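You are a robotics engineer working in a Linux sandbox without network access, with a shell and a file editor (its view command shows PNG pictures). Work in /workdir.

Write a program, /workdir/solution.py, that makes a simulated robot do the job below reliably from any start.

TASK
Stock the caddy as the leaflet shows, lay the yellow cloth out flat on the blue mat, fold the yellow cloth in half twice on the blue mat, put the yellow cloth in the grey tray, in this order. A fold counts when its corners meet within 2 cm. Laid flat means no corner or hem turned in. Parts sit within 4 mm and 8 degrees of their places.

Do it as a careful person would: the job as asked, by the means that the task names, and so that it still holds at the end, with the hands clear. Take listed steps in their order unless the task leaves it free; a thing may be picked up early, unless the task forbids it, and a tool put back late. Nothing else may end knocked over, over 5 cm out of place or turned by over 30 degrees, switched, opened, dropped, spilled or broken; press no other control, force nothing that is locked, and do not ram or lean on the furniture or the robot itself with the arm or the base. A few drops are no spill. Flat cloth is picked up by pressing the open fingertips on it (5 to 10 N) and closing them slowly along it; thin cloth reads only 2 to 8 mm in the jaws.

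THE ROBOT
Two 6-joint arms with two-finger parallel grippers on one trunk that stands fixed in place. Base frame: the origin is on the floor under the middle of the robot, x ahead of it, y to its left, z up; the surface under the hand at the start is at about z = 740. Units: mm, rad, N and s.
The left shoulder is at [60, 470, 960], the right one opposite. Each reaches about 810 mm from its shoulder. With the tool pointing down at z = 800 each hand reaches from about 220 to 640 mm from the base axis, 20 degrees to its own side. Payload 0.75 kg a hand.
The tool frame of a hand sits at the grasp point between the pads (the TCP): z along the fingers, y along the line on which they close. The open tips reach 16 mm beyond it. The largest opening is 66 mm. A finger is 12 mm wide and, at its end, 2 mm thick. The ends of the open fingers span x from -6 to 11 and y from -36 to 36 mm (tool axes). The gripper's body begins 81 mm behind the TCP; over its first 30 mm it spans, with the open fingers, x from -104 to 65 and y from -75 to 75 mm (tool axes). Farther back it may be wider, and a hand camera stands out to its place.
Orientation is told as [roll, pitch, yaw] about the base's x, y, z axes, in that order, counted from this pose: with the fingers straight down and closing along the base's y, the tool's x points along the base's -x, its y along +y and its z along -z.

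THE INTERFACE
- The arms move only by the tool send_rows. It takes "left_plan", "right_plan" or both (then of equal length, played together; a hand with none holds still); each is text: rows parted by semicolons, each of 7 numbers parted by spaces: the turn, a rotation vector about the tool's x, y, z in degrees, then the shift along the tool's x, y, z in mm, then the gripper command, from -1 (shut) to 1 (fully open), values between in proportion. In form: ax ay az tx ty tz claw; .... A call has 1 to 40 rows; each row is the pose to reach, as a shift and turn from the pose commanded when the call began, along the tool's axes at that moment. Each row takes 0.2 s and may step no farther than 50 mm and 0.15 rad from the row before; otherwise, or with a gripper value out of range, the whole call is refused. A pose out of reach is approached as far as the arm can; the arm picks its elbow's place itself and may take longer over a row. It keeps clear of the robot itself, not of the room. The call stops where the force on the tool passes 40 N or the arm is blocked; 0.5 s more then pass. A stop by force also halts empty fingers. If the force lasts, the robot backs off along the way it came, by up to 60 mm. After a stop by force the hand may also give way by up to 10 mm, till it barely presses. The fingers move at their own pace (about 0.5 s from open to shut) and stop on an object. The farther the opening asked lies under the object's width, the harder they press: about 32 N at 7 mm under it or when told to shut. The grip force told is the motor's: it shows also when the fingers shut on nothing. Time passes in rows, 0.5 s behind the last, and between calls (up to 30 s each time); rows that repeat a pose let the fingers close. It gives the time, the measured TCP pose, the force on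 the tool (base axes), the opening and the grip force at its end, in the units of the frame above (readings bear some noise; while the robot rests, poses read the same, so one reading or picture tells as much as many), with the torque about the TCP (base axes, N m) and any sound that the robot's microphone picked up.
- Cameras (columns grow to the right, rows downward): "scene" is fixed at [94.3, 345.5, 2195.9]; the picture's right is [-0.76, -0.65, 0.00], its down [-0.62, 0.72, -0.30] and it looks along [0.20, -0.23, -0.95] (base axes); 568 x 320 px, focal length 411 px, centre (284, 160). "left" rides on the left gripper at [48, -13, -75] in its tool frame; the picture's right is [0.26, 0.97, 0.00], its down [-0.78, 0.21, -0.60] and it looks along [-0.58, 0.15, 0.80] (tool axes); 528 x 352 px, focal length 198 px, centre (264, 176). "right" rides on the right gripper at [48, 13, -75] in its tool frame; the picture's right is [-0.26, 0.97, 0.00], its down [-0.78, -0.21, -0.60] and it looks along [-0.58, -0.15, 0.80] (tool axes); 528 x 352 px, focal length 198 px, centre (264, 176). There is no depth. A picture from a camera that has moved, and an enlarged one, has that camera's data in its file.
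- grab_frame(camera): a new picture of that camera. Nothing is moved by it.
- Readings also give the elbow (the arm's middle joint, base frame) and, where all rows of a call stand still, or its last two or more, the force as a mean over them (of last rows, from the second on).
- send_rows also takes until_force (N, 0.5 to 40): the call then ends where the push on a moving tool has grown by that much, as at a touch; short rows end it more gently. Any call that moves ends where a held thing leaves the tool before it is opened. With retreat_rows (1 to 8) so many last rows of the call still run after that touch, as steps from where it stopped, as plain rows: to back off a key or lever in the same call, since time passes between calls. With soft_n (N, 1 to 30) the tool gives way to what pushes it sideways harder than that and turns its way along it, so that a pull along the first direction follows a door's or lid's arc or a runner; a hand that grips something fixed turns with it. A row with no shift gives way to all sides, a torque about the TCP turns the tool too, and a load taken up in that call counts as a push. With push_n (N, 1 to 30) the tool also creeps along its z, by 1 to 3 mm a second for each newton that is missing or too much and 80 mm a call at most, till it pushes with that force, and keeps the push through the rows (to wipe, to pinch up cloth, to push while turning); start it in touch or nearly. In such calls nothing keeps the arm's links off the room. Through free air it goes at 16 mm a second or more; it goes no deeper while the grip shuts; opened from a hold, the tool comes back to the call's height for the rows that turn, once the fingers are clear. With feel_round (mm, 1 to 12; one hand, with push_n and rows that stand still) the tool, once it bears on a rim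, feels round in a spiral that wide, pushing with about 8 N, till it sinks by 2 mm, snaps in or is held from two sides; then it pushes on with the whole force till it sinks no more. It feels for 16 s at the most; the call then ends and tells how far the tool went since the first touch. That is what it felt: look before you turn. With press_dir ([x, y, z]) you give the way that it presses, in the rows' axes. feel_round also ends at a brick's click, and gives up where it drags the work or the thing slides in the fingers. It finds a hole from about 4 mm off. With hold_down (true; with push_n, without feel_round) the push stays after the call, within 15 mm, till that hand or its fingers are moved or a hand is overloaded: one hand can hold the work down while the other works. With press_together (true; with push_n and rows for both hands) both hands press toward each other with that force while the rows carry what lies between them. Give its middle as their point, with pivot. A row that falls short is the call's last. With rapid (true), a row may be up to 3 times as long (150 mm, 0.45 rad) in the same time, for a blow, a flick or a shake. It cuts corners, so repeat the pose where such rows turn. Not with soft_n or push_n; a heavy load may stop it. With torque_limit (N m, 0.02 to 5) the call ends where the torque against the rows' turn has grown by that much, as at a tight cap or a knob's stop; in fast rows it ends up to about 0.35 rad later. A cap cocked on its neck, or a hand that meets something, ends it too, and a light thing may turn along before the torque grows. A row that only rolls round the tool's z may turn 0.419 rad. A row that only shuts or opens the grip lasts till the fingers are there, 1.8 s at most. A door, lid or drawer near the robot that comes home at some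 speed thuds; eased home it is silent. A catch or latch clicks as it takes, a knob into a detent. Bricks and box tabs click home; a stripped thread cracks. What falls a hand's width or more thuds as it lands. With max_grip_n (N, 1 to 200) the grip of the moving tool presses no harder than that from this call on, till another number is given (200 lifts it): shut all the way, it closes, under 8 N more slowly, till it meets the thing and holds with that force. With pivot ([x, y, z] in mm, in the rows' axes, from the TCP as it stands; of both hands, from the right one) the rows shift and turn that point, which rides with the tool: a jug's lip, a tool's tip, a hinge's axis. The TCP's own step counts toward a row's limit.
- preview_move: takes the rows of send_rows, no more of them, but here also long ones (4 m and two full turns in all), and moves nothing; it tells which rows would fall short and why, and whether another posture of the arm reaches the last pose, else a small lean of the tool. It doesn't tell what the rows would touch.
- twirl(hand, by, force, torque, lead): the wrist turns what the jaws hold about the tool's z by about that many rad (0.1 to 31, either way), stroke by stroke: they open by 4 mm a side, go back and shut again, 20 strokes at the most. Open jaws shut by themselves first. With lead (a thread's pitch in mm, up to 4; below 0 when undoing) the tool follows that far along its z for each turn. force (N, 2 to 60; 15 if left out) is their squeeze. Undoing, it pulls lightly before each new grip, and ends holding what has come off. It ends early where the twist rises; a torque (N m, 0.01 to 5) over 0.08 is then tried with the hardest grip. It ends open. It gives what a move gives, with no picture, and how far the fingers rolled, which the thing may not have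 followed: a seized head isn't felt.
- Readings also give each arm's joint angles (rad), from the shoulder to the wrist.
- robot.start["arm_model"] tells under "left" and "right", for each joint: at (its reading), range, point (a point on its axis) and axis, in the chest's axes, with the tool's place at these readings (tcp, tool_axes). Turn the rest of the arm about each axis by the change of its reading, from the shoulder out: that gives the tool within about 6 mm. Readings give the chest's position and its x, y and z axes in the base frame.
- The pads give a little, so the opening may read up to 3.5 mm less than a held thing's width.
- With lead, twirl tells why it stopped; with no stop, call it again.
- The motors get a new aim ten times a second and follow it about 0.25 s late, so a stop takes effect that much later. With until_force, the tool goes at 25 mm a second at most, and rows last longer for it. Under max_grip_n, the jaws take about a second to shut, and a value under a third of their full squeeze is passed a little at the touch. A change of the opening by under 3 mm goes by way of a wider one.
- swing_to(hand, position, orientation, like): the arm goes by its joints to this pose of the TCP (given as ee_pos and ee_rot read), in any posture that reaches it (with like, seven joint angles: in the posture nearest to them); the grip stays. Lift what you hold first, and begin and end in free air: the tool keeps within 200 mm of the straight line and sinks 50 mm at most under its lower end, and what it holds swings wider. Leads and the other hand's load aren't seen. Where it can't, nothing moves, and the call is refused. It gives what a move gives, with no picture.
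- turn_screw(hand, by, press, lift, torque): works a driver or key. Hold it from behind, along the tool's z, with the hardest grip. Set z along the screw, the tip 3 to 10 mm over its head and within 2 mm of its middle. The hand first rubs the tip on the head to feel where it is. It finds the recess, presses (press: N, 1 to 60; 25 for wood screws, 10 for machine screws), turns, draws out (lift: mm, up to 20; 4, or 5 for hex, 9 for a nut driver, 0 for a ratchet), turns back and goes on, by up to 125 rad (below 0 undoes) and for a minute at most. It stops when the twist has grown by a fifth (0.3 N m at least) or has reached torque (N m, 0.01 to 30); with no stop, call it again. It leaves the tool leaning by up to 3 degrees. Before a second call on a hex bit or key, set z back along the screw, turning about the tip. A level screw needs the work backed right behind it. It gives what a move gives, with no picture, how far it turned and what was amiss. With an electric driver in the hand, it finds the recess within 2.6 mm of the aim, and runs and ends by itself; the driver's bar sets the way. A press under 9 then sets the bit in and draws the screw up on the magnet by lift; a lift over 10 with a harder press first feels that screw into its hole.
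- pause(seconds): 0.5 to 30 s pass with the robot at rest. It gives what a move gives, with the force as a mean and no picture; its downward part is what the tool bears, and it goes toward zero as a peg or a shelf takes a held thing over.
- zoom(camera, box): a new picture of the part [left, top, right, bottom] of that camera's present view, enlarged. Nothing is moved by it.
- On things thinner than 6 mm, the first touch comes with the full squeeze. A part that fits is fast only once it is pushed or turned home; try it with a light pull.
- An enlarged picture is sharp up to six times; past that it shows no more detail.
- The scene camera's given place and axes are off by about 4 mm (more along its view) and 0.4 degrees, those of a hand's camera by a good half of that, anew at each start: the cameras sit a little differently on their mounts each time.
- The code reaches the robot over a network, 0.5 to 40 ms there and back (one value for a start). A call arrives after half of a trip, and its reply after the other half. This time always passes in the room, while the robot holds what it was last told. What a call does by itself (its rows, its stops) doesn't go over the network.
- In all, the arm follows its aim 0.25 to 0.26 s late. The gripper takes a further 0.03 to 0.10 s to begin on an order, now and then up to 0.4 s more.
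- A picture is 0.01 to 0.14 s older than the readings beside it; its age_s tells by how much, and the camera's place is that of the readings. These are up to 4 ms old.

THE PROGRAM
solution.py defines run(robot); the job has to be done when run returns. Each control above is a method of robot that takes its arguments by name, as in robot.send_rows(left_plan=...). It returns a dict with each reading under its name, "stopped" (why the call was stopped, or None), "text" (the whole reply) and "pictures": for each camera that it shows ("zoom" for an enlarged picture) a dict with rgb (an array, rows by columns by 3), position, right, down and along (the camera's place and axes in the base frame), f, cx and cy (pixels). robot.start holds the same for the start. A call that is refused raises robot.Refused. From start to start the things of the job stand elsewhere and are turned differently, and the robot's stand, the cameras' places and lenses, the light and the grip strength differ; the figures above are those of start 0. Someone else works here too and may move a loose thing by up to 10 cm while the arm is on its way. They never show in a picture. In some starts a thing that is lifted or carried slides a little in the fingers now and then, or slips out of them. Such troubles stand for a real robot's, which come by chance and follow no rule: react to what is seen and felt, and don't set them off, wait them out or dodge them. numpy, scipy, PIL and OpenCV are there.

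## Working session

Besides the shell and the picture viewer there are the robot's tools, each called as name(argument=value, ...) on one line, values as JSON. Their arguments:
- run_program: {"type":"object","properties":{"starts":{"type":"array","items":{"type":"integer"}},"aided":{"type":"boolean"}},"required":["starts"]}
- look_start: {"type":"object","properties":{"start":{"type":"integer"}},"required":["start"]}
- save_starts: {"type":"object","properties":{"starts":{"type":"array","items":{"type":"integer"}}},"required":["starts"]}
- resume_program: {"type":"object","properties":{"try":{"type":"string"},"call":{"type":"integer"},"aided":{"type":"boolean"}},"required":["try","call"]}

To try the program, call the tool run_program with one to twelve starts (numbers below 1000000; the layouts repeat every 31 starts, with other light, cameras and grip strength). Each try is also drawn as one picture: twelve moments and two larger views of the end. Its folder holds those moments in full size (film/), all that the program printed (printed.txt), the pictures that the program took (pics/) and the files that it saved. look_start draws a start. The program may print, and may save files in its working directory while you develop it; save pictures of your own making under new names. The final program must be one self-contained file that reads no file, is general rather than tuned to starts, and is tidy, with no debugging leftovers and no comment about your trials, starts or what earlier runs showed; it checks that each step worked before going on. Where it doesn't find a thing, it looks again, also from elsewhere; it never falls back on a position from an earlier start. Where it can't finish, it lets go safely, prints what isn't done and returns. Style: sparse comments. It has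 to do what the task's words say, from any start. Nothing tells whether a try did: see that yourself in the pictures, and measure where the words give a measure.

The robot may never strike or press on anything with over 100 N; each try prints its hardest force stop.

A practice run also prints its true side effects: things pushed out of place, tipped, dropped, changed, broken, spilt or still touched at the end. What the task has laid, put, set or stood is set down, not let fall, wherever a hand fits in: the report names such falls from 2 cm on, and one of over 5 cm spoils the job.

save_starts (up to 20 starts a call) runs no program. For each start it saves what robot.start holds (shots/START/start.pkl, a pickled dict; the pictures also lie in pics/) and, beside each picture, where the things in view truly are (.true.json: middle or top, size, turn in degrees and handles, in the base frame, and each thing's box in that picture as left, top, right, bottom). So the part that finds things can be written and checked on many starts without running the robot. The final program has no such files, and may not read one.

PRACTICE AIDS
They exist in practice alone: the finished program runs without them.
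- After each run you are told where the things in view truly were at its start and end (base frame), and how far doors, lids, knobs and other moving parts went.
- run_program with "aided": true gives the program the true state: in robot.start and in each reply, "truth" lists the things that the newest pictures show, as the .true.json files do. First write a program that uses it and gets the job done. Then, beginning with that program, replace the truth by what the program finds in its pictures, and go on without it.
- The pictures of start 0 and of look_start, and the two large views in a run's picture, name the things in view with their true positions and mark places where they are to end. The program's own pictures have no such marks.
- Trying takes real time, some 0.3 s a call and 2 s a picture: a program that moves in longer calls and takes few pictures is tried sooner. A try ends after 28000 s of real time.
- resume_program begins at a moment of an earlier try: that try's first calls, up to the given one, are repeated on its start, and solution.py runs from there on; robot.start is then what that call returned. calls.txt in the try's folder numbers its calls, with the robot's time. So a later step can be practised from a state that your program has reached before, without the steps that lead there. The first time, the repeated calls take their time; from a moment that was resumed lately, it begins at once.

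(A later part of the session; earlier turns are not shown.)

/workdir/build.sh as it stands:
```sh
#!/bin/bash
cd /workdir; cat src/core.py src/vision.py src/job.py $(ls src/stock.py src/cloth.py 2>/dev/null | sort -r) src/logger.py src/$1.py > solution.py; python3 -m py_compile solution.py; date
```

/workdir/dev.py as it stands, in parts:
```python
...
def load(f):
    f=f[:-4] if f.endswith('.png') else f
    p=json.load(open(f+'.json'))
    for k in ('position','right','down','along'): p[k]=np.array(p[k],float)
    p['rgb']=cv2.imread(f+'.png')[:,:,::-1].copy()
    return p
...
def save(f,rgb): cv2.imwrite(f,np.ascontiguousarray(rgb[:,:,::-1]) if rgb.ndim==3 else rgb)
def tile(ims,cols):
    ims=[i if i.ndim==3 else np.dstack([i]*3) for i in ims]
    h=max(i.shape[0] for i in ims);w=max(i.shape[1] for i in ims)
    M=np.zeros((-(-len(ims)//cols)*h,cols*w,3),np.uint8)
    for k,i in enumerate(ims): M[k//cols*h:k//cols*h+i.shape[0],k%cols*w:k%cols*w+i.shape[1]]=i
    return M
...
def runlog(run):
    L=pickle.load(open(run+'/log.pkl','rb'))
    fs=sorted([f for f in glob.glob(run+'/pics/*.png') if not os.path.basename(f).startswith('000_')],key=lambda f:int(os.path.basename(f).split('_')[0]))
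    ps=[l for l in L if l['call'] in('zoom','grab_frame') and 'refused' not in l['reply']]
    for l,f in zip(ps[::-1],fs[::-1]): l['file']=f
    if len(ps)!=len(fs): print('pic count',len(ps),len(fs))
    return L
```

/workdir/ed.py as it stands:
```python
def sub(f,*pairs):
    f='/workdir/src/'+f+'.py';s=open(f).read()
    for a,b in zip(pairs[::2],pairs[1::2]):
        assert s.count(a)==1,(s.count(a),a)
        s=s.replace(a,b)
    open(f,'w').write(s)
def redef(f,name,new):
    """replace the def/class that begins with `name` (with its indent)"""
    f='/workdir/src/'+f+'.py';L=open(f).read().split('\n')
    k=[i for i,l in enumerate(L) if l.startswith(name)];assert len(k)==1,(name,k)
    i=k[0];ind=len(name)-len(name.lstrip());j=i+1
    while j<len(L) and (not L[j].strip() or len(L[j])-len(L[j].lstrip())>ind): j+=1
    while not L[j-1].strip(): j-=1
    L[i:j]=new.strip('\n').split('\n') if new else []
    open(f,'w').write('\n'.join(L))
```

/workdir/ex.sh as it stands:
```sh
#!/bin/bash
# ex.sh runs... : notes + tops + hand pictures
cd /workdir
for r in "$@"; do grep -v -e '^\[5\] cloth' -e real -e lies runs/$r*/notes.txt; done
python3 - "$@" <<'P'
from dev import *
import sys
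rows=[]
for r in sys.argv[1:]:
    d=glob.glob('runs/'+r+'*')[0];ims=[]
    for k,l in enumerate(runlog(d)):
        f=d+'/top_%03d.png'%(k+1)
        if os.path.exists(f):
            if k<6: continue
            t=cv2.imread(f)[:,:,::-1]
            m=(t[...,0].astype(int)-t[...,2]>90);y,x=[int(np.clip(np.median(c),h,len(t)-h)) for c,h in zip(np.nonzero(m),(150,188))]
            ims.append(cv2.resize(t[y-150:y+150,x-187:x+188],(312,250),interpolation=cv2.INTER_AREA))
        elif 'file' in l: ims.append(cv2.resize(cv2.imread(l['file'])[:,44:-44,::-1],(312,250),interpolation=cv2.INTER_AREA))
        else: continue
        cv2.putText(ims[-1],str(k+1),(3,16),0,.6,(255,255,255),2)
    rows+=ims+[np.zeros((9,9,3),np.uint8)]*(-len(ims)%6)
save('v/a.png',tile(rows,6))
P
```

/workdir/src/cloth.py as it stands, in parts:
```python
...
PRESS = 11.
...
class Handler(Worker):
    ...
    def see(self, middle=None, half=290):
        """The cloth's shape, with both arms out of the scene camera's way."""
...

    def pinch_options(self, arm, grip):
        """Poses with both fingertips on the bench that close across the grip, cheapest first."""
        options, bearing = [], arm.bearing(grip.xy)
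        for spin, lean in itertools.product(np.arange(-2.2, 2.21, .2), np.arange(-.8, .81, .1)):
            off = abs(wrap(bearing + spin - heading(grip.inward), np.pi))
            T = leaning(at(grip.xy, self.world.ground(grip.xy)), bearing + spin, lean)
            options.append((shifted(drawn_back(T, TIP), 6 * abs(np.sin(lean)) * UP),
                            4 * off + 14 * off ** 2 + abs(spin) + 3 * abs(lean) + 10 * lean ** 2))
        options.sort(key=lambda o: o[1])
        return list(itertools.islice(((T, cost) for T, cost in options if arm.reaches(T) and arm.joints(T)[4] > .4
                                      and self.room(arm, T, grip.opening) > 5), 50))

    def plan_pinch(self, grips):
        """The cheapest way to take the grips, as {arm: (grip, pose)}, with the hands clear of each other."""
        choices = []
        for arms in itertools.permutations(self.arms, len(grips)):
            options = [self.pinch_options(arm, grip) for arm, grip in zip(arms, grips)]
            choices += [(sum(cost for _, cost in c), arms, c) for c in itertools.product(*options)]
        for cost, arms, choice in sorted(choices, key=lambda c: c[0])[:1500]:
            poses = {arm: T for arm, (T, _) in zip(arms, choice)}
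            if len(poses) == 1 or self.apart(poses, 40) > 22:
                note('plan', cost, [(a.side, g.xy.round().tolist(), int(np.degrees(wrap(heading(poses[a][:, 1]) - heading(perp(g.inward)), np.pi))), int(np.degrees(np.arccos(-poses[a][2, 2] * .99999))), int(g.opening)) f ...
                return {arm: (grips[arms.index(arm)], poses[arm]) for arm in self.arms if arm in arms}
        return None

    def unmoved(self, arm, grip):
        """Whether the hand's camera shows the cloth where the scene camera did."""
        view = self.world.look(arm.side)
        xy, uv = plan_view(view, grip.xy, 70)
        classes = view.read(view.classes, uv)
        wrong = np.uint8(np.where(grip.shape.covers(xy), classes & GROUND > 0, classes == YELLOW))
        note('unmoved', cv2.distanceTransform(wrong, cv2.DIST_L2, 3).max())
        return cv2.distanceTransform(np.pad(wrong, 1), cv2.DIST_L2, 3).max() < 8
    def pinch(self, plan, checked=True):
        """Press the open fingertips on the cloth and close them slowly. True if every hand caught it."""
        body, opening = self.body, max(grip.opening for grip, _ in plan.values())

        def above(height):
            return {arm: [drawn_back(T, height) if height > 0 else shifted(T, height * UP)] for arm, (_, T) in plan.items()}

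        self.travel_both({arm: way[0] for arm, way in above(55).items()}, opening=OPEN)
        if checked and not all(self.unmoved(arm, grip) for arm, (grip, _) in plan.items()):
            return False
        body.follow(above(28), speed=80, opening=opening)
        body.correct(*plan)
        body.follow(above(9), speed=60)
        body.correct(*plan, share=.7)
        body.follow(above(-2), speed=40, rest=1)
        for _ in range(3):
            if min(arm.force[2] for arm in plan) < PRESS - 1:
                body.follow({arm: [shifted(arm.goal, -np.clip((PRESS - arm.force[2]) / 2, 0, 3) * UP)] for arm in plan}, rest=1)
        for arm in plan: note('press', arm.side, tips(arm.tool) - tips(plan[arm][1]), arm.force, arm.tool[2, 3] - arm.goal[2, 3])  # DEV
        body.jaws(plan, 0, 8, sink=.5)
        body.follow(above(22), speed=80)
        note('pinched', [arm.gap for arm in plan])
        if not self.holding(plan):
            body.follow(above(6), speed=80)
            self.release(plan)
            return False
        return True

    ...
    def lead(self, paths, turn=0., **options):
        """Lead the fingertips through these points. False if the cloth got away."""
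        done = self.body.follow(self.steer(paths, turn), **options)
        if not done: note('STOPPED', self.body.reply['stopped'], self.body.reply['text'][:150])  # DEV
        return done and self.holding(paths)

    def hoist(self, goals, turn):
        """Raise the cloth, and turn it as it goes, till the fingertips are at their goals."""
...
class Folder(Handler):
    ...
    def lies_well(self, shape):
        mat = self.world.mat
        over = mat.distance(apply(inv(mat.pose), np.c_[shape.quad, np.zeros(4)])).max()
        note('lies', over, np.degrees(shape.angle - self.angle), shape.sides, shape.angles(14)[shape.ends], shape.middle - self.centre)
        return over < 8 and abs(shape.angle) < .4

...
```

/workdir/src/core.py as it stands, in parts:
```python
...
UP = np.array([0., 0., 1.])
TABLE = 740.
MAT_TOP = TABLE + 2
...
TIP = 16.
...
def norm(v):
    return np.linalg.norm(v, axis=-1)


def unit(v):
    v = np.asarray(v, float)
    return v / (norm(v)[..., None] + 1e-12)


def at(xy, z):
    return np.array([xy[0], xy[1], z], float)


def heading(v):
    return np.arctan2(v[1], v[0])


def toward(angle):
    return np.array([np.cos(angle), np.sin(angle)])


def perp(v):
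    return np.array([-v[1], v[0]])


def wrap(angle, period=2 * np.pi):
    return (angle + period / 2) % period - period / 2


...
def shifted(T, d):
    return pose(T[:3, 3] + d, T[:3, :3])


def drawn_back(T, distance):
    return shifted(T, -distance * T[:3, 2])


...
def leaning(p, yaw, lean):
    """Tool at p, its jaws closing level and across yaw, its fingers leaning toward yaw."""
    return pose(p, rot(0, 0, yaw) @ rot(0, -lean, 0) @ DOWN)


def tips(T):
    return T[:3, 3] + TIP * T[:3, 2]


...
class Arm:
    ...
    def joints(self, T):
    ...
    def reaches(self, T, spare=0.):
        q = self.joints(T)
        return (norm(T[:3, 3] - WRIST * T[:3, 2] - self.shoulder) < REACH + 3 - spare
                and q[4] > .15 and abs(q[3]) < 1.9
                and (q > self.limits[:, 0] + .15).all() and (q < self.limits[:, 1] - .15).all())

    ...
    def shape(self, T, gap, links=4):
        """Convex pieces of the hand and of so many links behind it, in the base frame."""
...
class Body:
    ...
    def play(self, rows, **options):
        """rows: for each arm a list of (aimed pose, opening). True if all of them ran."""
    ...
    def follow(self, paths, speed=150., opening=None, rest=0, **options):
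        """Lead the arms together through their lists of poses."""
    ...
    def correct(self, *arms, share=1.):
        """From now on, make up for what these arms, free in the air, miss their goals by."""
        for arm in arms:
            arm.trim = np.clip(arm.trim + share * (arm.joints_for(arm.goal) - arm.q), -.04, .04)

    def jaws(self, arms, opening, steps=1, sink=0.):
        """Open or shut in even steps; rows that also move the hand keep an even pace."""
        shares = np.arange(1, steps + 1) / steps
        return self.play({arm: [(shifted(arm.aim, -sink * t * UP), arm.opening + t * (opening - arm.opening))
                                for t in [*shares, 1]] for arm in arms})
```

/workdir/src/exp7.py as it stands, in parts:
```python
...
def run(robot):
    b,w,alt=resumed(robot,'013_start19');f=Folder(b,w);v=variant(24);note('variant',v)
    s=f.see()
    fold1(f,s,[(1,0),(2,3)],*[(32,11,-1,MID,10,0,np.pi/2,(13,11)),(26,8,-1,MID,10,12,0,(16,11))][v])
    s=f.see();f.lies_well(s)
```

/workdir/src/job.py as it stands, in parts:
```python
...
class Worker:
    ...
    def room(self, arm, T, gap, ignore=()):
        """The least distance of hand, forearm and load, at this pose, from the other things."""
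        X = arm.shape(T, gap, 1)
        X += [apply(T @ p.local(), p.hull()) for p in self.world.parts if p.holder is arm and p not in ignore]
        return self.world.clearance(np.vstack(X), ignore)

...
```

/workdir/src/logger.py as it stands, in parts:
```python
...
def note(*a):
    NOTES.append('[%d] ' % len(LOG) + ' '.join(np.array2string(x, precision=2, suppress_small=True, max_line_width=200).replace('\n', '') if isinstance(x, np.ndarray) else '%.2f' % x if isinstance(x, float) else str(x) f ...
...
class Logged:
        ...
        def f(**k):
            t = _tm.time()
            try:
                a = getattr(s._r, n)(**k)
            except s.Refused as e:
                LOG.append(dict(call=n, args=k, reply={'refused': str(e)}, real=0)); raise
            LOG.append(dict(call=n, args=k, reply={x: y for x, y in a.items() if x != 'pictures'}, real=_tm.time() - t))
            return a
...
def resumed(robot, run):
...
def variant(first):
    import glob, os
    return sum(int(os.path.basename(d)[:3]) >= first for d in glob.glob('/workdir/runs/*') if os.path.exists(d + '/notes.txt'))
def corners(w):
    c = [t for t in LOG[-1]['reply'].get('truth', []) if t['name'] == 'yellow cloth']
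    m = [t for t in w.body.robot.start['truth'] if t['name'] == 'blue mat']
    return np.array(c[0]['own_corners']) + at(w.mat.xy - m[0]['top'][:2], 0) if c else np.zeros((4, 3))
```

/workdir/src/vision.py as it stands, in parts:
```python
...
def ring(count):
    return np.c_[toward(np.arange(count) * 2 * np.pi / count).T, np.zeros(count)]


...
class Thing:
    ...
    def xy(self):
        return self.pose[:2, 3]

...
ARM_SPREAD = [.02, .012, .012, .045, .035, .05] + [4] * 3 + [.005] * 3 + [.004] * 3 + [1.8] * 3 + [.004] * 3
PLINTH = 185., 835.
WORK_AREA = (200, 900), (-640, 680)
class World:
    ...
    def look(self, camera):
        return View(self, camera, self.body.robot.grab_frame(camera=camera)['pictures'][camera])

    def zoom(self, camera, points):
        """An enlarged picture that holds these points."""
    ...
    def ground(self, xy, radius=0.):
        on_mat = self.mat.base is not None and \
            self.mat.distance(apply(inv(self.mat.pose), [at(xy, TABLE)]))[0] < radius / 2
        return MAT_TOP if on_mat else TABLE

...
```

View /workdir/v/a.png

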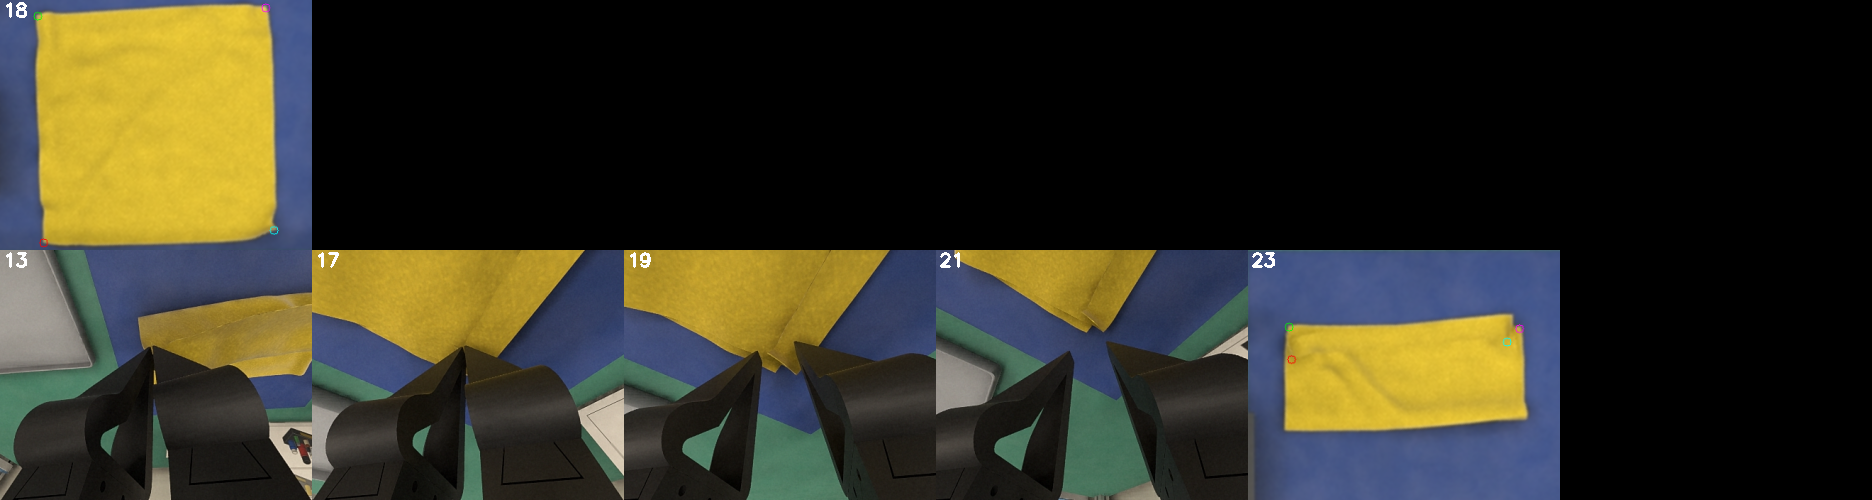

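```bash
cd /workdir && python3 - <<'E'
from dev import *
a=runlog(glob.glob('runs/023*')[0]);b=runlog(glob.glob('runs/025*')[0]);c=runlog(glob.glob('runs/017*')[0])
ims=[]
for l,(x,y) in ((a[40],(264,20)),(a[43],(150,10)),(b[12],(240,60)),(c[17],(30,80)),(a[21],(150,40)),(a[18],(50,60))):
    ims.append(cv2.resize(load(l['file'])['rgb'][y:y+160,x:x+264],None,fx=2.4,fy=2.4,interpolation=cv2.INTER_CUBIC))
save('v/a.png',tile(ims,3))
E
```

```text
pic count 11 12
pic count 6 7
pic count 18 19
```

View /workdir/v/a.png

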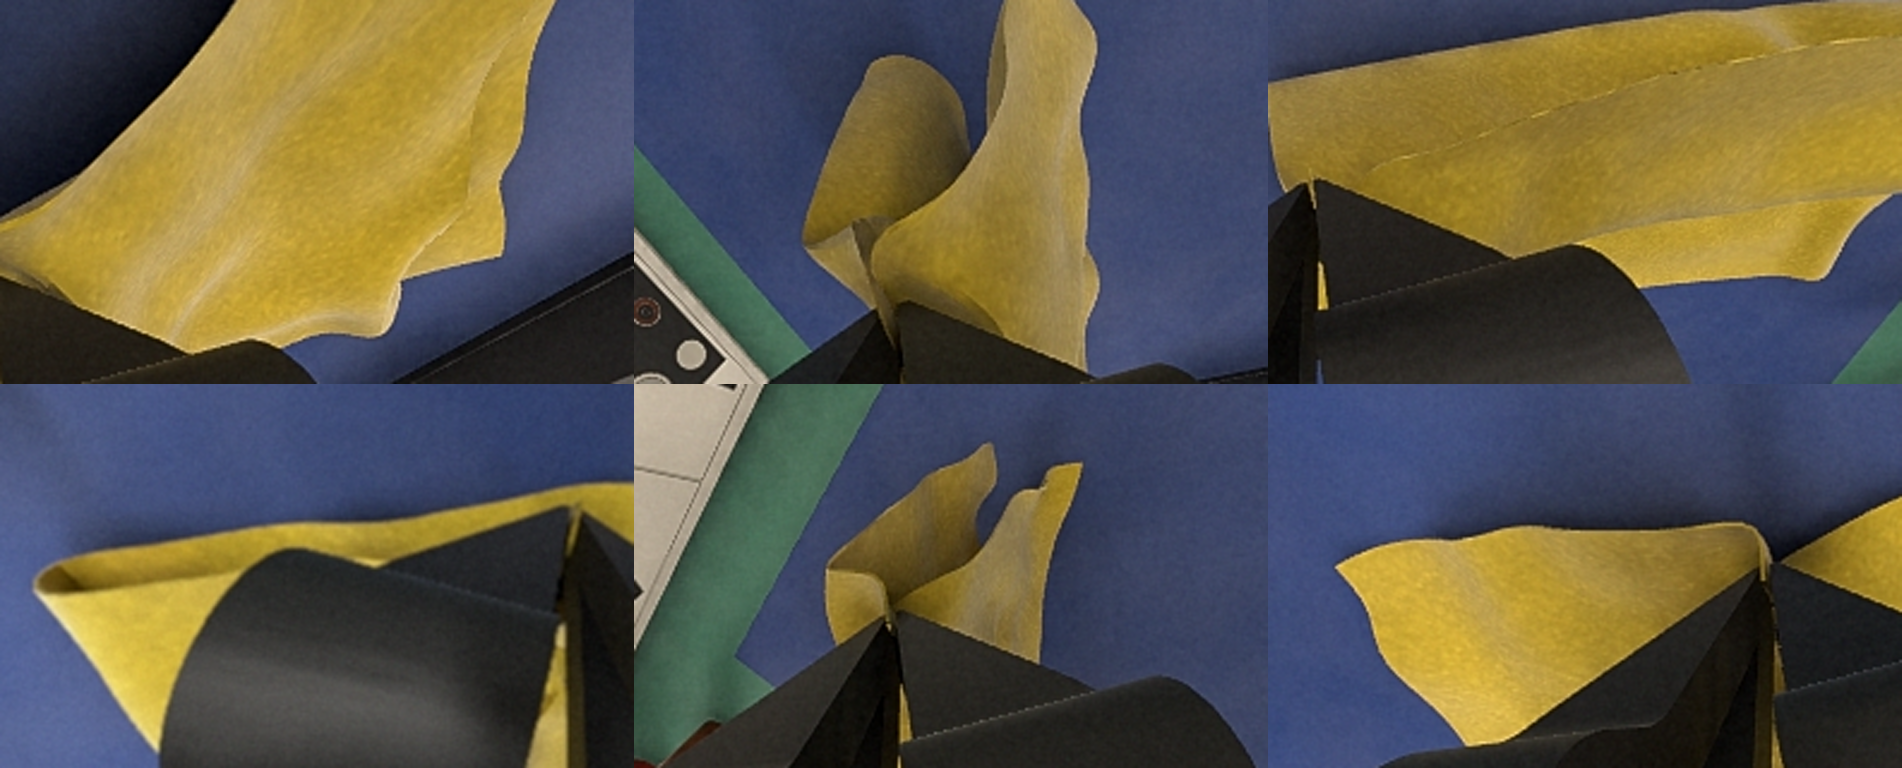

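```bash
cd /workdir
python3 - <<'E'
from ed import *
sub('vision',"PLINTH = 185., 835.","PLINTH = 178., 845.")
E
cat > src/exp9.py <<'E'
class G:
    def __init__(s,shape,xy,inward,opening): s.shape,s.xy,s.inward,s.opening=shape,xy,inward,opening
def state(w,arms,tag): note(tag,'tips',[tips(a.tool).astype(int).tolist() for a in arms],'C',corners(w).astype(int).tolist())
def sfold(f,s,ks,op,ins,centre,way,drag=40):
    w,b=f.world,f.body
    def g(k):
        d=unit(unit(s.quad[k-1]-s.quad[k])+unit(s.quad[(k+1)%4]-s.quad[k]));return G(s,s.quad[k]+ins*d,d,op)
    plan=f.plan_pinch([g(k) for k in ks])
    if not plan or not f.pinch(plan,False): return False
    state(w,plan,'up')
    along=-perp(way);chord=np.subtract(*(g.xy for g,_ in plan.values()));turn=wrap(heading(along)-heading(chord))
    half=along*(norm(chord)/2-4);crease=centre-70*way;off=.7*ins+.3*op;L=278-off;Lh=139-off
    def go(track,**k): f.lead({a:[at(crease+e*half+x*way,MAT_TOP+z) for x,z in track] for a,e in zip(plan,(1,-1))},**k)
    f.hoist(dict.fromkeys(plan,at(crease+way*(139+drag),MAT_TOP+L+30)),turn);state(w,plan,'hang')
    go([(139+drag,L+12),(124,L-25),(60,L-80),(0,Lh+5)],speed=120);state(w,plan,'apex');b.correct(*plan,share=.5)
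    w.zoom('scene',at(centre,TABLE)+ring(8)*200);w.look('right')
    go([(.25*Lh,.75*Lh+12),(.5*Lh,.5*Lh+14),(.75*Lh,.25*Lh+14)],speed=100);state(w,plan,'near');w.look('right');w.look('left')
    C=corners(w);C=C[C[:,2]<MAT_TOP+25];goal={}
    for a,e in zip(plan,(1,-1)):
        p=crease+e*half+(139-.7*ins-3)*way;c=C[norm(C[:,:2]-p)<55]
        goal[a]=[at(c[:,:2].mean(0)-(.7*ins+3)*(way+e*along) if len(c) else p,MAT_TOP+7)];note('aim',goal[a][0][:2]-p)
    f.lead(goal,speed=60,rest=1);state(w,plan,'laid')
    b.jaws(plan,op,4,sink=1.);state(w,plan,'open')
    b.follow({a:[drawn_back(a.goal,50)] for a in plan},speed=100)
@logged
def run(robot):
    b,w,alt=resumed(robot,'013_start19');f=Folder(b,w);v=variant(26);note('variant',v)
    s=f.see()
    if sfold(f,s,(1,2),28,9,np.array([410,-110]),toward(np.radians(180+40))) is False: return
    s=f.see();f.lies_well(s);k=int(np.argmin([(s.quad[k]+s.quad[k-1])[0]+9*s.sides[k-1] for k in range(4)]))
    sfold(f,s,(k-1,k),40,15,np.array([400,-90]),toward(np.pi))
    s=f.see();f.lies_well(s)
E
./build.sh exp9
```

```text
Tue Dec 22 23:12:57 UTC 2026
```

resume_program(try="013_start19", call=101, aided=true)

```text
start 19: the program ran to its end; ended at 330 s after 47 calls; force stops 0; side effects: none; picture: runs/026_start19/film.png
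truly, at the start (base frame, mm): cleaning caddy middle [357.0, 193.0, 758.0], turned -90.0 degrees; alcohol dispenser middle [500.0, 233.0, 789.0], turned 21.0 degrees; flux remover can middle [635.0, 296.0, 802.0], turned -80.0 degrees; lacquer bottle middle [515.0, 157.0, 786.0], turned -180.0 degrees; swab tube middle [470.0, 350.0, 792.0], turned -146.0 degrees; flux bottle middle [602.0, 183.0, 790.0], turned -152.0 degrees; solder tube middle [331.0, 401.0, 780.0], turned 126.0 degrees; yellow cloth middle [579.0, -457.0, 755.0], its own corners [[561.0, -506.0, 741.0], [599.0, -540.0, 755.0], [650.0, -356.0, 741.0], [531.0, -438.0, 741.0]], 26% lying open; blue mat top [425.0, -90.0, 742.0], turned -90.0 degrees; clean tray top [358.0, -425.0, 744.0], turned -90.0 degrees; grey tray middle [358.0, -425.0, 750.0], turned -90.0 degrees
truly, at the end (base frame, mm): cleaning caddy middle [357.0, 193.0, 758.0], turned -90.0 degrees; alcohol dispenser middle [500.0, 233.0, 789.0], turned 21.0 degrees; flux remover can middle [635.0, 296.0, 802.0], turned -80.0 degrees; lacquer bottle middle [515.0, 157.0, 786.0], turned -180.0 degrees; swab tube middle [470.0, 350.0, 792.0], turned -146.0 degrees; flux bottle middle [602.0, 183.0, 790.0], turned -152.0 degrees; solder tube middle [331.0, 401.0, 780.0], turned 126.0 degrees; yellow cloth middle [393.0, -55.0, 752.0], its own corners [[338.0, -139.0, 750.0], [419.0, -4.0, 744.0], [303.0, -86.0, 743.0], [316.0, -91.0, 743.0]], 28% lying open; blue mat top [425.0, -90.0, 742.0], turned -90.0 degrees; clean tray top [358.0, -425.0, 744.0], turned -90.0 degrees; grey tray middle [358.0, -425.0, 750.0], turned -90.0 degrees
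```

```bash
cd /workdir && sed -i "s/    if len(ps)!=len(fs): print.*//" dev.py; ./ex.sh 026
```

```text
[3] variant 0
[5] plan 0.66 [('left', [255.0, 41.0], 0, 0, 28), ('right', [267.0, -222.0], 2, 0, 28)]
[11] press left [ 2.46 -5.08  2.09] [ 1.9 -1.8 15.8] 6.44
[11] press right [2.21 1.67 0.  ] [-2.3 -4.  14.6] 2.00
[13] pinched [1.1, 1.1]
[13] up tips [[253, 40, 764], [266, -219, 764]] C [[244, 49, 773], [514, 55, 744], [530, -219, 748], [261, -226, 776]]
[13] steer room [28, 48] apart inf short [0, 0] end [[0, -20, 0], [0, 0, 0]]
[14] hang tips [[242, -79, 1035], [410, -276, 1034]] C [[228, -75, 1043], [231, -84, 793], [402, -290, 789], [411, -284, 1046]]
[14] steer room [60, 60] apart inf short [0, 0] end [[0, -5, 0], [0, 4, 0]]
[15] apex tips [[382, 33, 870], [546, -161, 867]] C [[369, 35, 880], [269, -49, 755], [439, -260, 747], [546, -170, 878]]
[17] steer room [60, 60] apart inf short [0, 0] end [[0, -2, 0], [0, 1, 0]]
[18] near tips [[308, -28, 787], [475, -222, 783]] C [[296, -26, 796], [269, -49, 755], [441, -259, 747], [475, -230, 795]]
[20] aim [ 0.6  -0.06]
[20] aim [-3.52 -0.18]
[20] steer room [36, 60] apart inf short [0, 0] end [[0, -2, 0], [0, 1, 0]]
[21] laid tips [[283, -50, 748], [443, -245, 748]] C [[271, -49, 757], [260, -49, 747], [422, -268, 743], [443, -253, 759]]
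[22] open tips [[283, -53, 747], [444, -245, 747]] C [[270, -43, 750], [259, -49, 744], [423, -270, 744], [444, -255, 761]]
[25] cloth [[ 270  -44  751] [ 260  -50  749] [ 423 -270  743] [ 445 -262  749]] 0.52 761.00 area 203.37 [279  11 273  24]
[25] plan 6.39 [('left', [368.0, 19.0], -5, 22, 40), ('right', [279.0, -54.0], 3, 0, 40)]
[32] press left [2.48 0.66 2.7 ] [-7.6 11.9 12.5] 5.36
[32] press right [ 2.76  4.   -0.03] [ 1.7  1.3 14.9] 5.67
[34] pinched [1.9, 1.5]
[34] up tips [[370, 21, 774], [279, -50, 770]] C [[277, -50, 778], [266, -26, 749], [421, -259, 743], [443, -248, 750]]
[34] steer room [60, 60] apart 34.66 short [0, 0] end [[-9, -22, -3], [-22, 1, -4]]
[35] hang tips [[281, -31, 1035], [289, -147, 1030]] C [[288, -149, 1038], [273, 1, 920], [297, -81, 749], [308, -93, 759]]
[35] steer room [60, 60] apart 34.29 short [0, 0] end [[-1, -27, -3], [-16, 3, -6]]
[36] apex tips [[471, -37, 875], [473, -140, 871]] C [[470, -142, 879], [429, -1, 782], [306, -89, 743], [317, -92, 743]]
[38] steer room [60, 60] apart 34.30 short [0, 0] end [[0, -27, -1], [0, 3, -4]]
[39] near tips [[384, -37, 789], [382, -140, 788]] C [[379, -142, 796], [430, -4, 748], [305, -88, 743], [317, -92, 743]]
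[41] aim [0. 0.]
[41] aim [0. 0.]
[41] steer room [49, 48] apart 34.46 short [0, 0] end [[0, -27, -1], [0, 3, -4]]
[42] laid tips [[346, -39, 755], [345, -141, 752]] C [[342, -142, 761], [418, -6, 744], [304, -88, 743], [316, -94, 743]]
[43] open tips [[346, -39, 753], [343, -141, 751]] C [[338, -139, 751], [419, -5, 744], [304, -88, 743], [316, -93, 743]]
[47] cloth [[ 337 -139  750] [ 418   -4  744] [ 302  -86  743] [ 315  -91  743]] 0.28 791.00 area 147.59 [ 53 157 142  13]
```

View /workdir/v/a.png

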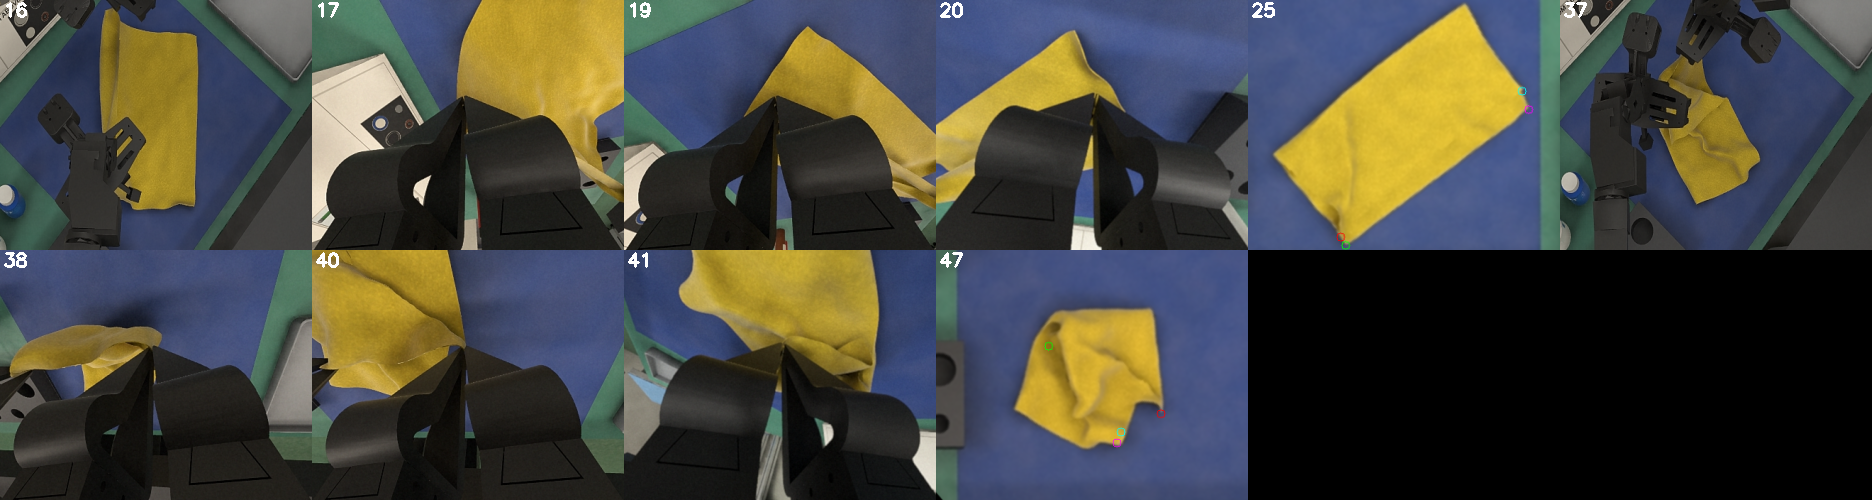

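```bash
cd /workdir && python3 - <<'E'
from ed import *
sub('exp9',"L=278-off;Lh=139-off","L=278-off;B=(L+.7*ins+3-18)/2;Lh=L-B",
"crease+way*(139+drag),MAT_TOP+L+30","crease+way*(B+drag),MAT_TOP+L+30",
"go([(139+drag,L+12),(124,L-25),(60,L-80),(0,Lh+5)]","go([(B+drag,L+12),(B-15,L-25),(B-79,L-80),(0,Lh+5)]",
"(.75*Lh,.25*Lh+14)","(.72*Lh,.28*Lh+12)","(139-.7*ins-3)","(B-.7*ins-3)",
"sfold(f,s,(k-1,k),40,15,","sfold(f,s,(k-1,k),40,29,")
sub('cloth',"""        body.follow(above(9), speed=60)
        body.correct(*plan, share=.7)
        body.follow(above(-2), speed=40, rest=1)
        for _ in range(3):
            if min(arm.force[2] for arm in plan) < PRESS - 1:
                body.follow({arm: [shifted(arm.goal, -np.clip((PRESS - arm.force[2]) / 2, 0, 3) * UP)] for arm in plan}, rest=1)
""","""        body.follow(above(-2), speed=60, rest=1)
        for _ in range(2):
            short = {arm: np.clip((PRESS - arm.force[2]) / 2, 0, 3) for arm in plan}
            if max(short.values()) > .7:
                body.play({arm: [(shifted(arm.aim, -d * UP), opening)] * 2 for arm, d in short.items()})
""")
E
./build.sh exp9
```

```text
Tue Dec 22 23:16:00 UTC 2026
```

resume_program(try="013_start19", call=101, aided=true)

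```text
start 19: the program ran to its end; ended at 280 s after 24 calls; force stops 0; side effects: none; picture: runs/027_start19/film.png
truly, at the start (base frame, mm): cleaning caddy middle [357.0, 193.0, 758.0], turned -90.0 degrees; alcohol dispenser middle [500.0, 233.0, 789.0], turned 21.0 degrees; flux remover can middle [635.0, 296.0, 802.0], turned -80.0 degrees; lacquer bottle middle [515.0, 157.0, 786.0], turned -180.0 degrees; swab tube middle [470.0, 350.0, 792.0], turned -146.0 degrees; flux bottle middle [602.0, 183.0, 790.0], turned -152.0 degrees; solder tube middle [331.0, 401.0, 780.0], turned 126.0 degrees; yellow cloth middle [579.0, -457.0, 755.0], its own corners [[561.0, -506.0, 741.0], [599.0, -540.0, 755.0], [650.0, -356.0, 741.0], [531.0, -438.0, 741.0]], 26% lying open; blue mat top [425.0, -90.0, 742.0], turned -90.0 degrees; clean tray top [358.0, -425.0, 744.0], turned -90.0 degrees; grey tray middle [358.0, -425.0, 750.0], turned -90.0 degrees
truly, at the end (base frame, mm): cleaning caddy middle [357.0, 193.0, 758.0], turned -90.0 degrees; alcohol dispenser middle [500.0, 233.0, 789.0], turned 21.0 degrees; flux remover can middle [635.0, 296.0, 802.0], turned -80.0 degrees; lacquer bottle middle [515.0, 157.0, 786.0], turned -180.0 degrees; swab tube middle [470.0, 350.0, 792.0], turned -146.0 degrees; flux bottle middle [602.0, 183.0, 790.0], turned -152.0 degrees; solder tube middle [331.0, 401.0, 780.0], turned 126.0 degrees; yellow cloth middle [407.0, -113.0, 745.0], its own corners [[272.0, -42.0, 752.0], [269.0, -43.0, 751.0], [430.0, -263.0, 743.0], [442.0, -262.0, 745.0]], 51% lying open; blue mat top [425.0, -90.0, 742.0], turned -90.0 degrees; clean tray top [358.0, -425.0, 744.0], turned -90.0 degrees; grey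 tray middle [358.0, -425.0, 750.0], turned -90.0 degrees
```

```bash
cd /workdir && ./ex.sh 027 | grep -v steer
```

```text
[3] variant 1
[5] plan 0.67 [('left', [255.0, 41.0], 0, 0, 28), ('right', [267.0, -222.0], 2, 0, 28)]
[8] press left [0.02 0.21 2.57] [-2.1  4.8 10.7] 4.57
[8] press right [ 0.59 -1.23 -0.01] [-1.1 -0.8 11.2] 1.99
[10] pinched [1.1, 1.9]
[10] up tips [[254, 38, 766], [266, -221, 763]] C [[245, 46, 775], [515, 50, 744], [525, -225, 748], [261, -228, 774]]
[11] hang tips [[253, -68, 1032], [420, -269, 1033]] C [[240, -65, 1039], [243, -73, 789], [411, -281, 783], [420, -277, 1044]]
[12] apex tips [[382, 34, 881], [545, -163, 880]] C [[369, 35, 890], [271, -45, 755], [439, -257, 747], [545, -172, 890]]
[15] near tips [[303, -30, 794], [471, -226, 791]] C [[291, -29, 803], [271, -45, 755], [440, -257, 747], [470, -234, 802]]
[17] aim [-6.37 -3.58]
[17] aim [-13.47  -5.71]
[18] laid tips [[282, -47, 751], [441, -245, 749]] C [[271, -45, 760], [268, -43, 749], [429, -261, 743], [440, -254, 760]]
[19] open tips [[283, -48, 750], [442, -244, 749]] C [[270, -42, 752], [266, -41, 745], [430, -262, 744], [440, -257, 760]]
[22] cloth [[ 271  -42  752] [ 268  -43  751] [ 429 -263  743] [ 441 -262  745]] 0.51 762.00 area 198.95 [278   3 272  12]
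[24] cloth [[ 271  -42  752] [ 268  -43  751] [ 429 -263  743] [ 441 -262  745]] 0.51 762.00 area 198.99 [278   3 272  12]
```

View /workdir/v/a.png

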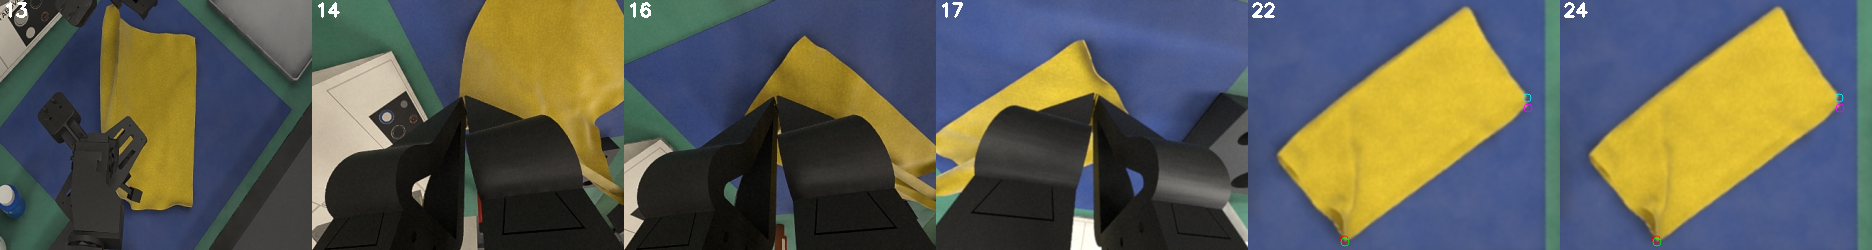

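```bash
cd /workdir && tail -5 runs/027*/calls.txt | cut -c1-100
python3 - <<'E'
from ed import *
redef('cloth','    def pinch_options','''    def pinch_options(self, arm, grip):
        """Poses with both fingertips on the bench that close across the grip, cheapest first."""
        options, bearing = [], arm.bearing(grip.xy)
        for side, off, lean in itertools.product((0, np.pi), np.arange(-1.2, 1.21, .15), np.arange(-.8, .81, .1)):
            spin = wrap(heading(grip.inward) + side + off - bearing)
            T = leaning(at(grip.xy, self.world.ground(grip.xy)), bearing + spin, lean)
            T = shifted(drawn_back(T, TIP), 6 * abs(np.sin(lean)) * UP)
            if abs(spin) < 2.3 and arm.reaches(T) and arm.joints(T)[4] > .4 and self.room(arm, T, grip.opening) > 5:
                options.append((T, 4 * abs(off) + 14 * off ** 2 + abs(spin) + 3 * abs(lean) + 10 * lean ** 2))
        return sorted(options, key=lambda o: o[1])
''')
redef('cloth','    def plan_pinch','''    def plan_pinch(self, grips):
        """The cheapest way to take the grips, as {arm: (grip, pose)}, with the hands clear of each other."""
        if len(grips) == 1:
            choices = [(cost, {arm: (grips[0], T)}) for arm in self.arms for T, cost in self.pinch_options(arm, grips[0])[:1]]
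            return min(choices, key=lambda c: c[0], default=(0, None))[1]
        best, plan = np.inf, None
        for pair in (grips, grips[::-1]):
            chord = unit(pair[0].xy - pair[1].xy)
            options = [self.pinch_options(arm, grip) for arm, grip in zip(self.arms, pair)] if chord[1] > -.3 else [[]]
            if not all(options):
                continue
            left, right = ([cKDTree(np.vstack(arm.shape(T, grip.opening, 1))) for T, _ in own]
                           for arm, grip, own in zip(self.arms, pair, options))
            costs = np.add.outer(*([cost for _, cost in own] for own in options))
            for i, j in zip(*np.unravel_index(costs.argsort(None)[:6000], costs.shape)):
                if costs[i, j] < best and not left[i].count_neighbors(right[j], 26):
                    best, plan = costs[i, j], {arm: (grip, own[k][0]) for arm, grip, own, k in zip(self.arms, pair, options, (i, j))}
        if plan: note('plan', best, [(a.side, g.xy.round().tolist(), int(np.degrees(wrap(heading(T[:, 1]) - heading(perp(g.inward)), np.pi))), int(np.degrees(np.arccos(-T[2, 2] * .99999))), int(g.opening)) for a, (g, T) in plan.items()])  # DEV
        return plan
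''')
sub('exp9',"def sfold(f,s,ks,op,ins,centre,way,drag=40):","def sfold(f,s,ks,op,ins,centre,way,drag=40,t2=None):",
"s.quad[k]));return G(","""s.quad[k]))
        if t2:
            e=unit(s.quad[sum(ks)-k]-s.quad[k]);return G(s,s.quad[k]+t2*e+.7*ins*unit(d-(d@e)*e),e,op)
        return G(""","off=.7*ins+.3*op;","off=.7*ins+(.5 if t2 else .3)*op;","-(.7*ins+3)*(way+e*along)","-(.7*ins+3)*way-e*along*((t2 or .7*ins)+3)","norm(C[:,:2]-p)<55","norm(C[:,:2]-p)<65","+3-18)/2","+3-28)/2")
redef('exp9','def run','''def run(robot):
    b,w,alt=resumed(robot,'013_start19');f=Folder(b,w);v=variant(28);note('variant',v)
    s=f.see();f.lies_well(s);k=int(np.argmin([(s.quad[k]+s.quad[k-1])[0]+9*s.sides[k-1] for k in range(4)]))
    sfold(f,s,(k-1,k),40,[29,40][v],np.array([400,-90]),toward(np.pi),t2=[None,18][v])
    s=f.see();f.lies_well(s)
''')
E
./build.sh exp9
```

```text
121 273.5 s send_rows
122 277.5 s send_rows
123 277.5 s zoom
124 280.1 s send_rows
125 280.1 s zoom
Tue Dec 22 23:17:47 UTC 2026
```

resume_program(try="027_start19", call=123, aided=true)

```text
start 19: the program ran to its end; ended at 285 s after 7 calls; force stops 0; side effects: none; picture: runs/028_start19/film.png
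truly, at the start (base frame, mm): cleaning caddy middle [357.0, 193.0, 758.0], turned -90.0 degrees; alcohol dispenser middle [500.0, 233.0, 789.0], turned 21.0 degrees; flux remover can middle [635.0, 296.0, 802.0], turned -80.0 degrees; lacquer bottle middle [515.0, 157.0, 786.0], turned -180.0 degrees; swab tube middle [470.0, 350.0, 792.0], turned -146.0 degrees; flux bottle middle [602.0, 183.0, 790.0], turned -152.0 degrees; solder tube middle [331.0, 401.0, 780.0], turned 126.0 degrees; yellow cloth middle [579.0, -457.0, 755.0], its own corners [[561.0, -506.0, 741.0], [599.0, -540.0, 755.0], [650.0, -356.0, 741.0], [531.0, -438.0, 741.0]], 26% lying open; blue mat top [425.0, -90.0, 742.0], turned -90.0 degrees; clean tray top [358.0, -425.0, 744.0], turned -90.0 degrees; grey tray middle [358.0, -425.0, 750.0], turned -90.0 degrees
truly, at the end (base frame, mm): cleaning caddy middle [357.0, 193.0, 758.0], turned -90.0 degrees; alcohol dispenser middle [500.0, 233.0, 789.0], turned 21.0 degrees; flux remover can middle [635.0, 296.0, 802.0], turned -80.0 degrees; lacquer bottle middle [515.0, 157.0, 786.0], turned -180.0 degrees; swab tube middle [470.0, 350.0, 792.0], turned -146.0 degrees; flux bottle middle [602.0, 183.0, 790.0], turned -152.0 degrees; solder tube middle [331.0, 401.0, 780.0], turned 126.0 degrees; yellow cloth middle [407.0, -113.0, 745.0], its own corners [[272.0, -42.0, 752.0], [269.0, -43.0, 751.0], [430.0, -263.0, 743.0], [442.0, -262.0, 745.0]], 51% lying open; blue mat top [425.0, -90.0, 742.0], turned -90.0 degrees; clean tray top [358.0, -425.0, 744.0], turned -90.0 degrees; grey tray middle [358.0, -425.0, 750.0], turned -90.0 degrees
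```

resume_program(try="027_start19", call=123, aided=true)

```text
start 19: the program ran to its end; ended at 326 s after 24 calls; force stops 0; side effects: none; picture: runs/029_start19/film.png
truly, at the start (base frame, mm): cleaning caddy middle [357.0, 193.0, 758.0], turned -90.0 degrees; alcohol dispenser middle [500.0, 233.0, 789.0], turned 21.0 degrees; flux remover can middle [635.0, 296.0, 802.0], turned -80.0 degrees; lacquer bottle middle [515.0, 157.0, 786.0], turned -180.0 degrees; swab tube middle [470.0, 350.0, 792.0], turned -146.0 degrees; flux bottle middle [602.0, 183.0, 790.0], turned -152.0 degrees; solder tube middle [331.0, 401.0, 780.0], turned 126.0 degrees; yellow cloth middle [579.0, -457.0, 755.0], its own corners [[561.0, -506.0, 741.0], [599.0, -540.0, 755.0], [650.0, -356.0, 741.0], [531.0, -438.0, 741.0]], 26% lying open; blue mat top [425.0, -90.0, 742.0], turned -90.0 degrees; clean tray top [358.0, -425.0, 744.0], turned -90.0 degrees; grey tray middle [358.0, -425.0, 750.0], turned -90.0 degrees
truly, at the end (base frame, mm): cleaning caddy middle [357.0, 193.0, 758.0], turned -90.0 degrees; alcohol dispenser middle [500.0, 233.0, 789.0], turned 21.0 degrees; flux remover can middle [635.0, 296.0, 802.0], turned -80.0 degrees; lacquer bottle middle [515.0, 157.0, 786.0], turned -180.0 degrees; swab tube middle [470.0, 350.0, 792.0], turned -146.0 degrees; flux bottle middle [602.0, 183.0, 790.0], turned -152.0 degrees; solder tube middle [331.0, 401.0, 780.0], turned 126.0 degrees; yellow cloth middle [393.0, -89.0, 747.0], its own corners [[338.0, -139.0, 747.0], [327.0, -142.0, 747.0], [306.0, -151.0, 745.0], [322.0, -140.0, 743.0]], 29% lying open; blue mat top [425.0, -90.0, 742.0], turned -90.0 degrees; clean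 tray top [358.0, -425.0, 744.0], turned -90.0 degrees; grey tray middle [358.0, -425.0, 750.0], turned -90.0 degrees
```

```bash
cd /workdir && ./ex.sh 028 029
```

```text
[3] variant 0
[7] cloth [[ 271  -42  752] [ 268  -43  751] [ 429 -263  743] [ 441 -262  745]] 0.51 762.00 area 198.92 [278   3 272  12]
[3] variant 1
[5] plan 6.28 [('left', [376.0, 3.0], 0, 5, 40), ('right', [303.0, -56.0], -8, 22, 40)]
[10] press left [ 1.74 -0.29  2.34] [-0.4  3.3  9.5] 4.34
[10] press right [1.19 6.05 1.66] [-3.  -3.7 11.2] 3.56
[12] pinched [2.2, 1.9]
[12] up tips [[370, 0, 764], [297, -60, 762]] C [[280, -57, 754], [266, -50, 749], [415, -244, 743], [428, -242, 744]]
[12] steer room [60, 24] apart 34.37 short [0, 0] end [[0, -19, 5], [9, 9, -18]]
[13] hang tips [[311, -40, 1000], [310, -138, 998]] C [[297, -150, 992], [283, -156, 996], [318, -162, 774], [318, -137, 761]]
[13] steer room [60, 60] apart 34.34 short [0, 0] end [[0, -36, 5], [1, 6, -18]]
[14] apex tips [[473, -45, 859], [470, -131, 859]] C [[459, -146, 851], [445, -156, 854], [319, -158, 745], [335, -146, 743]]
[16] steer room [50, 60] apart 34.55 short [0, 0] end [[0, -33, 5], [0, 6, -18]]
[17] near tips [[385, -49, 786], [389, -131, 783]] C [[379, -147, 774], [365, -157, 774], [321, -157, 745], [335, -146, 743]]
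[19] aim [0. 0.]
[19] aim [-17.82   7.15]
[19] steer room [21, 60] apart 31.55 short [0, 0] end [[-4, -31, 3], [3, 6, -16]]
[20] laid tips [[384, -48, 751], [368, -124, 749]] C [[356, -136, 745], [342, -146, 746], [319, -153, 745], [333, -142, 743]]
[21] open tips [[384, -47, 747], [371, -124, 751]] C [[341, -137, 744], [328, -142, 744], [308, -151, 746], [323, -141, 742]]
[24] cloth [[ 337 -139  747] [ 326 -142  747] [ 305 -151  745] [ 321 -140  743]] 0.29 771.00 area 148.80 [16 11 22 19]
```

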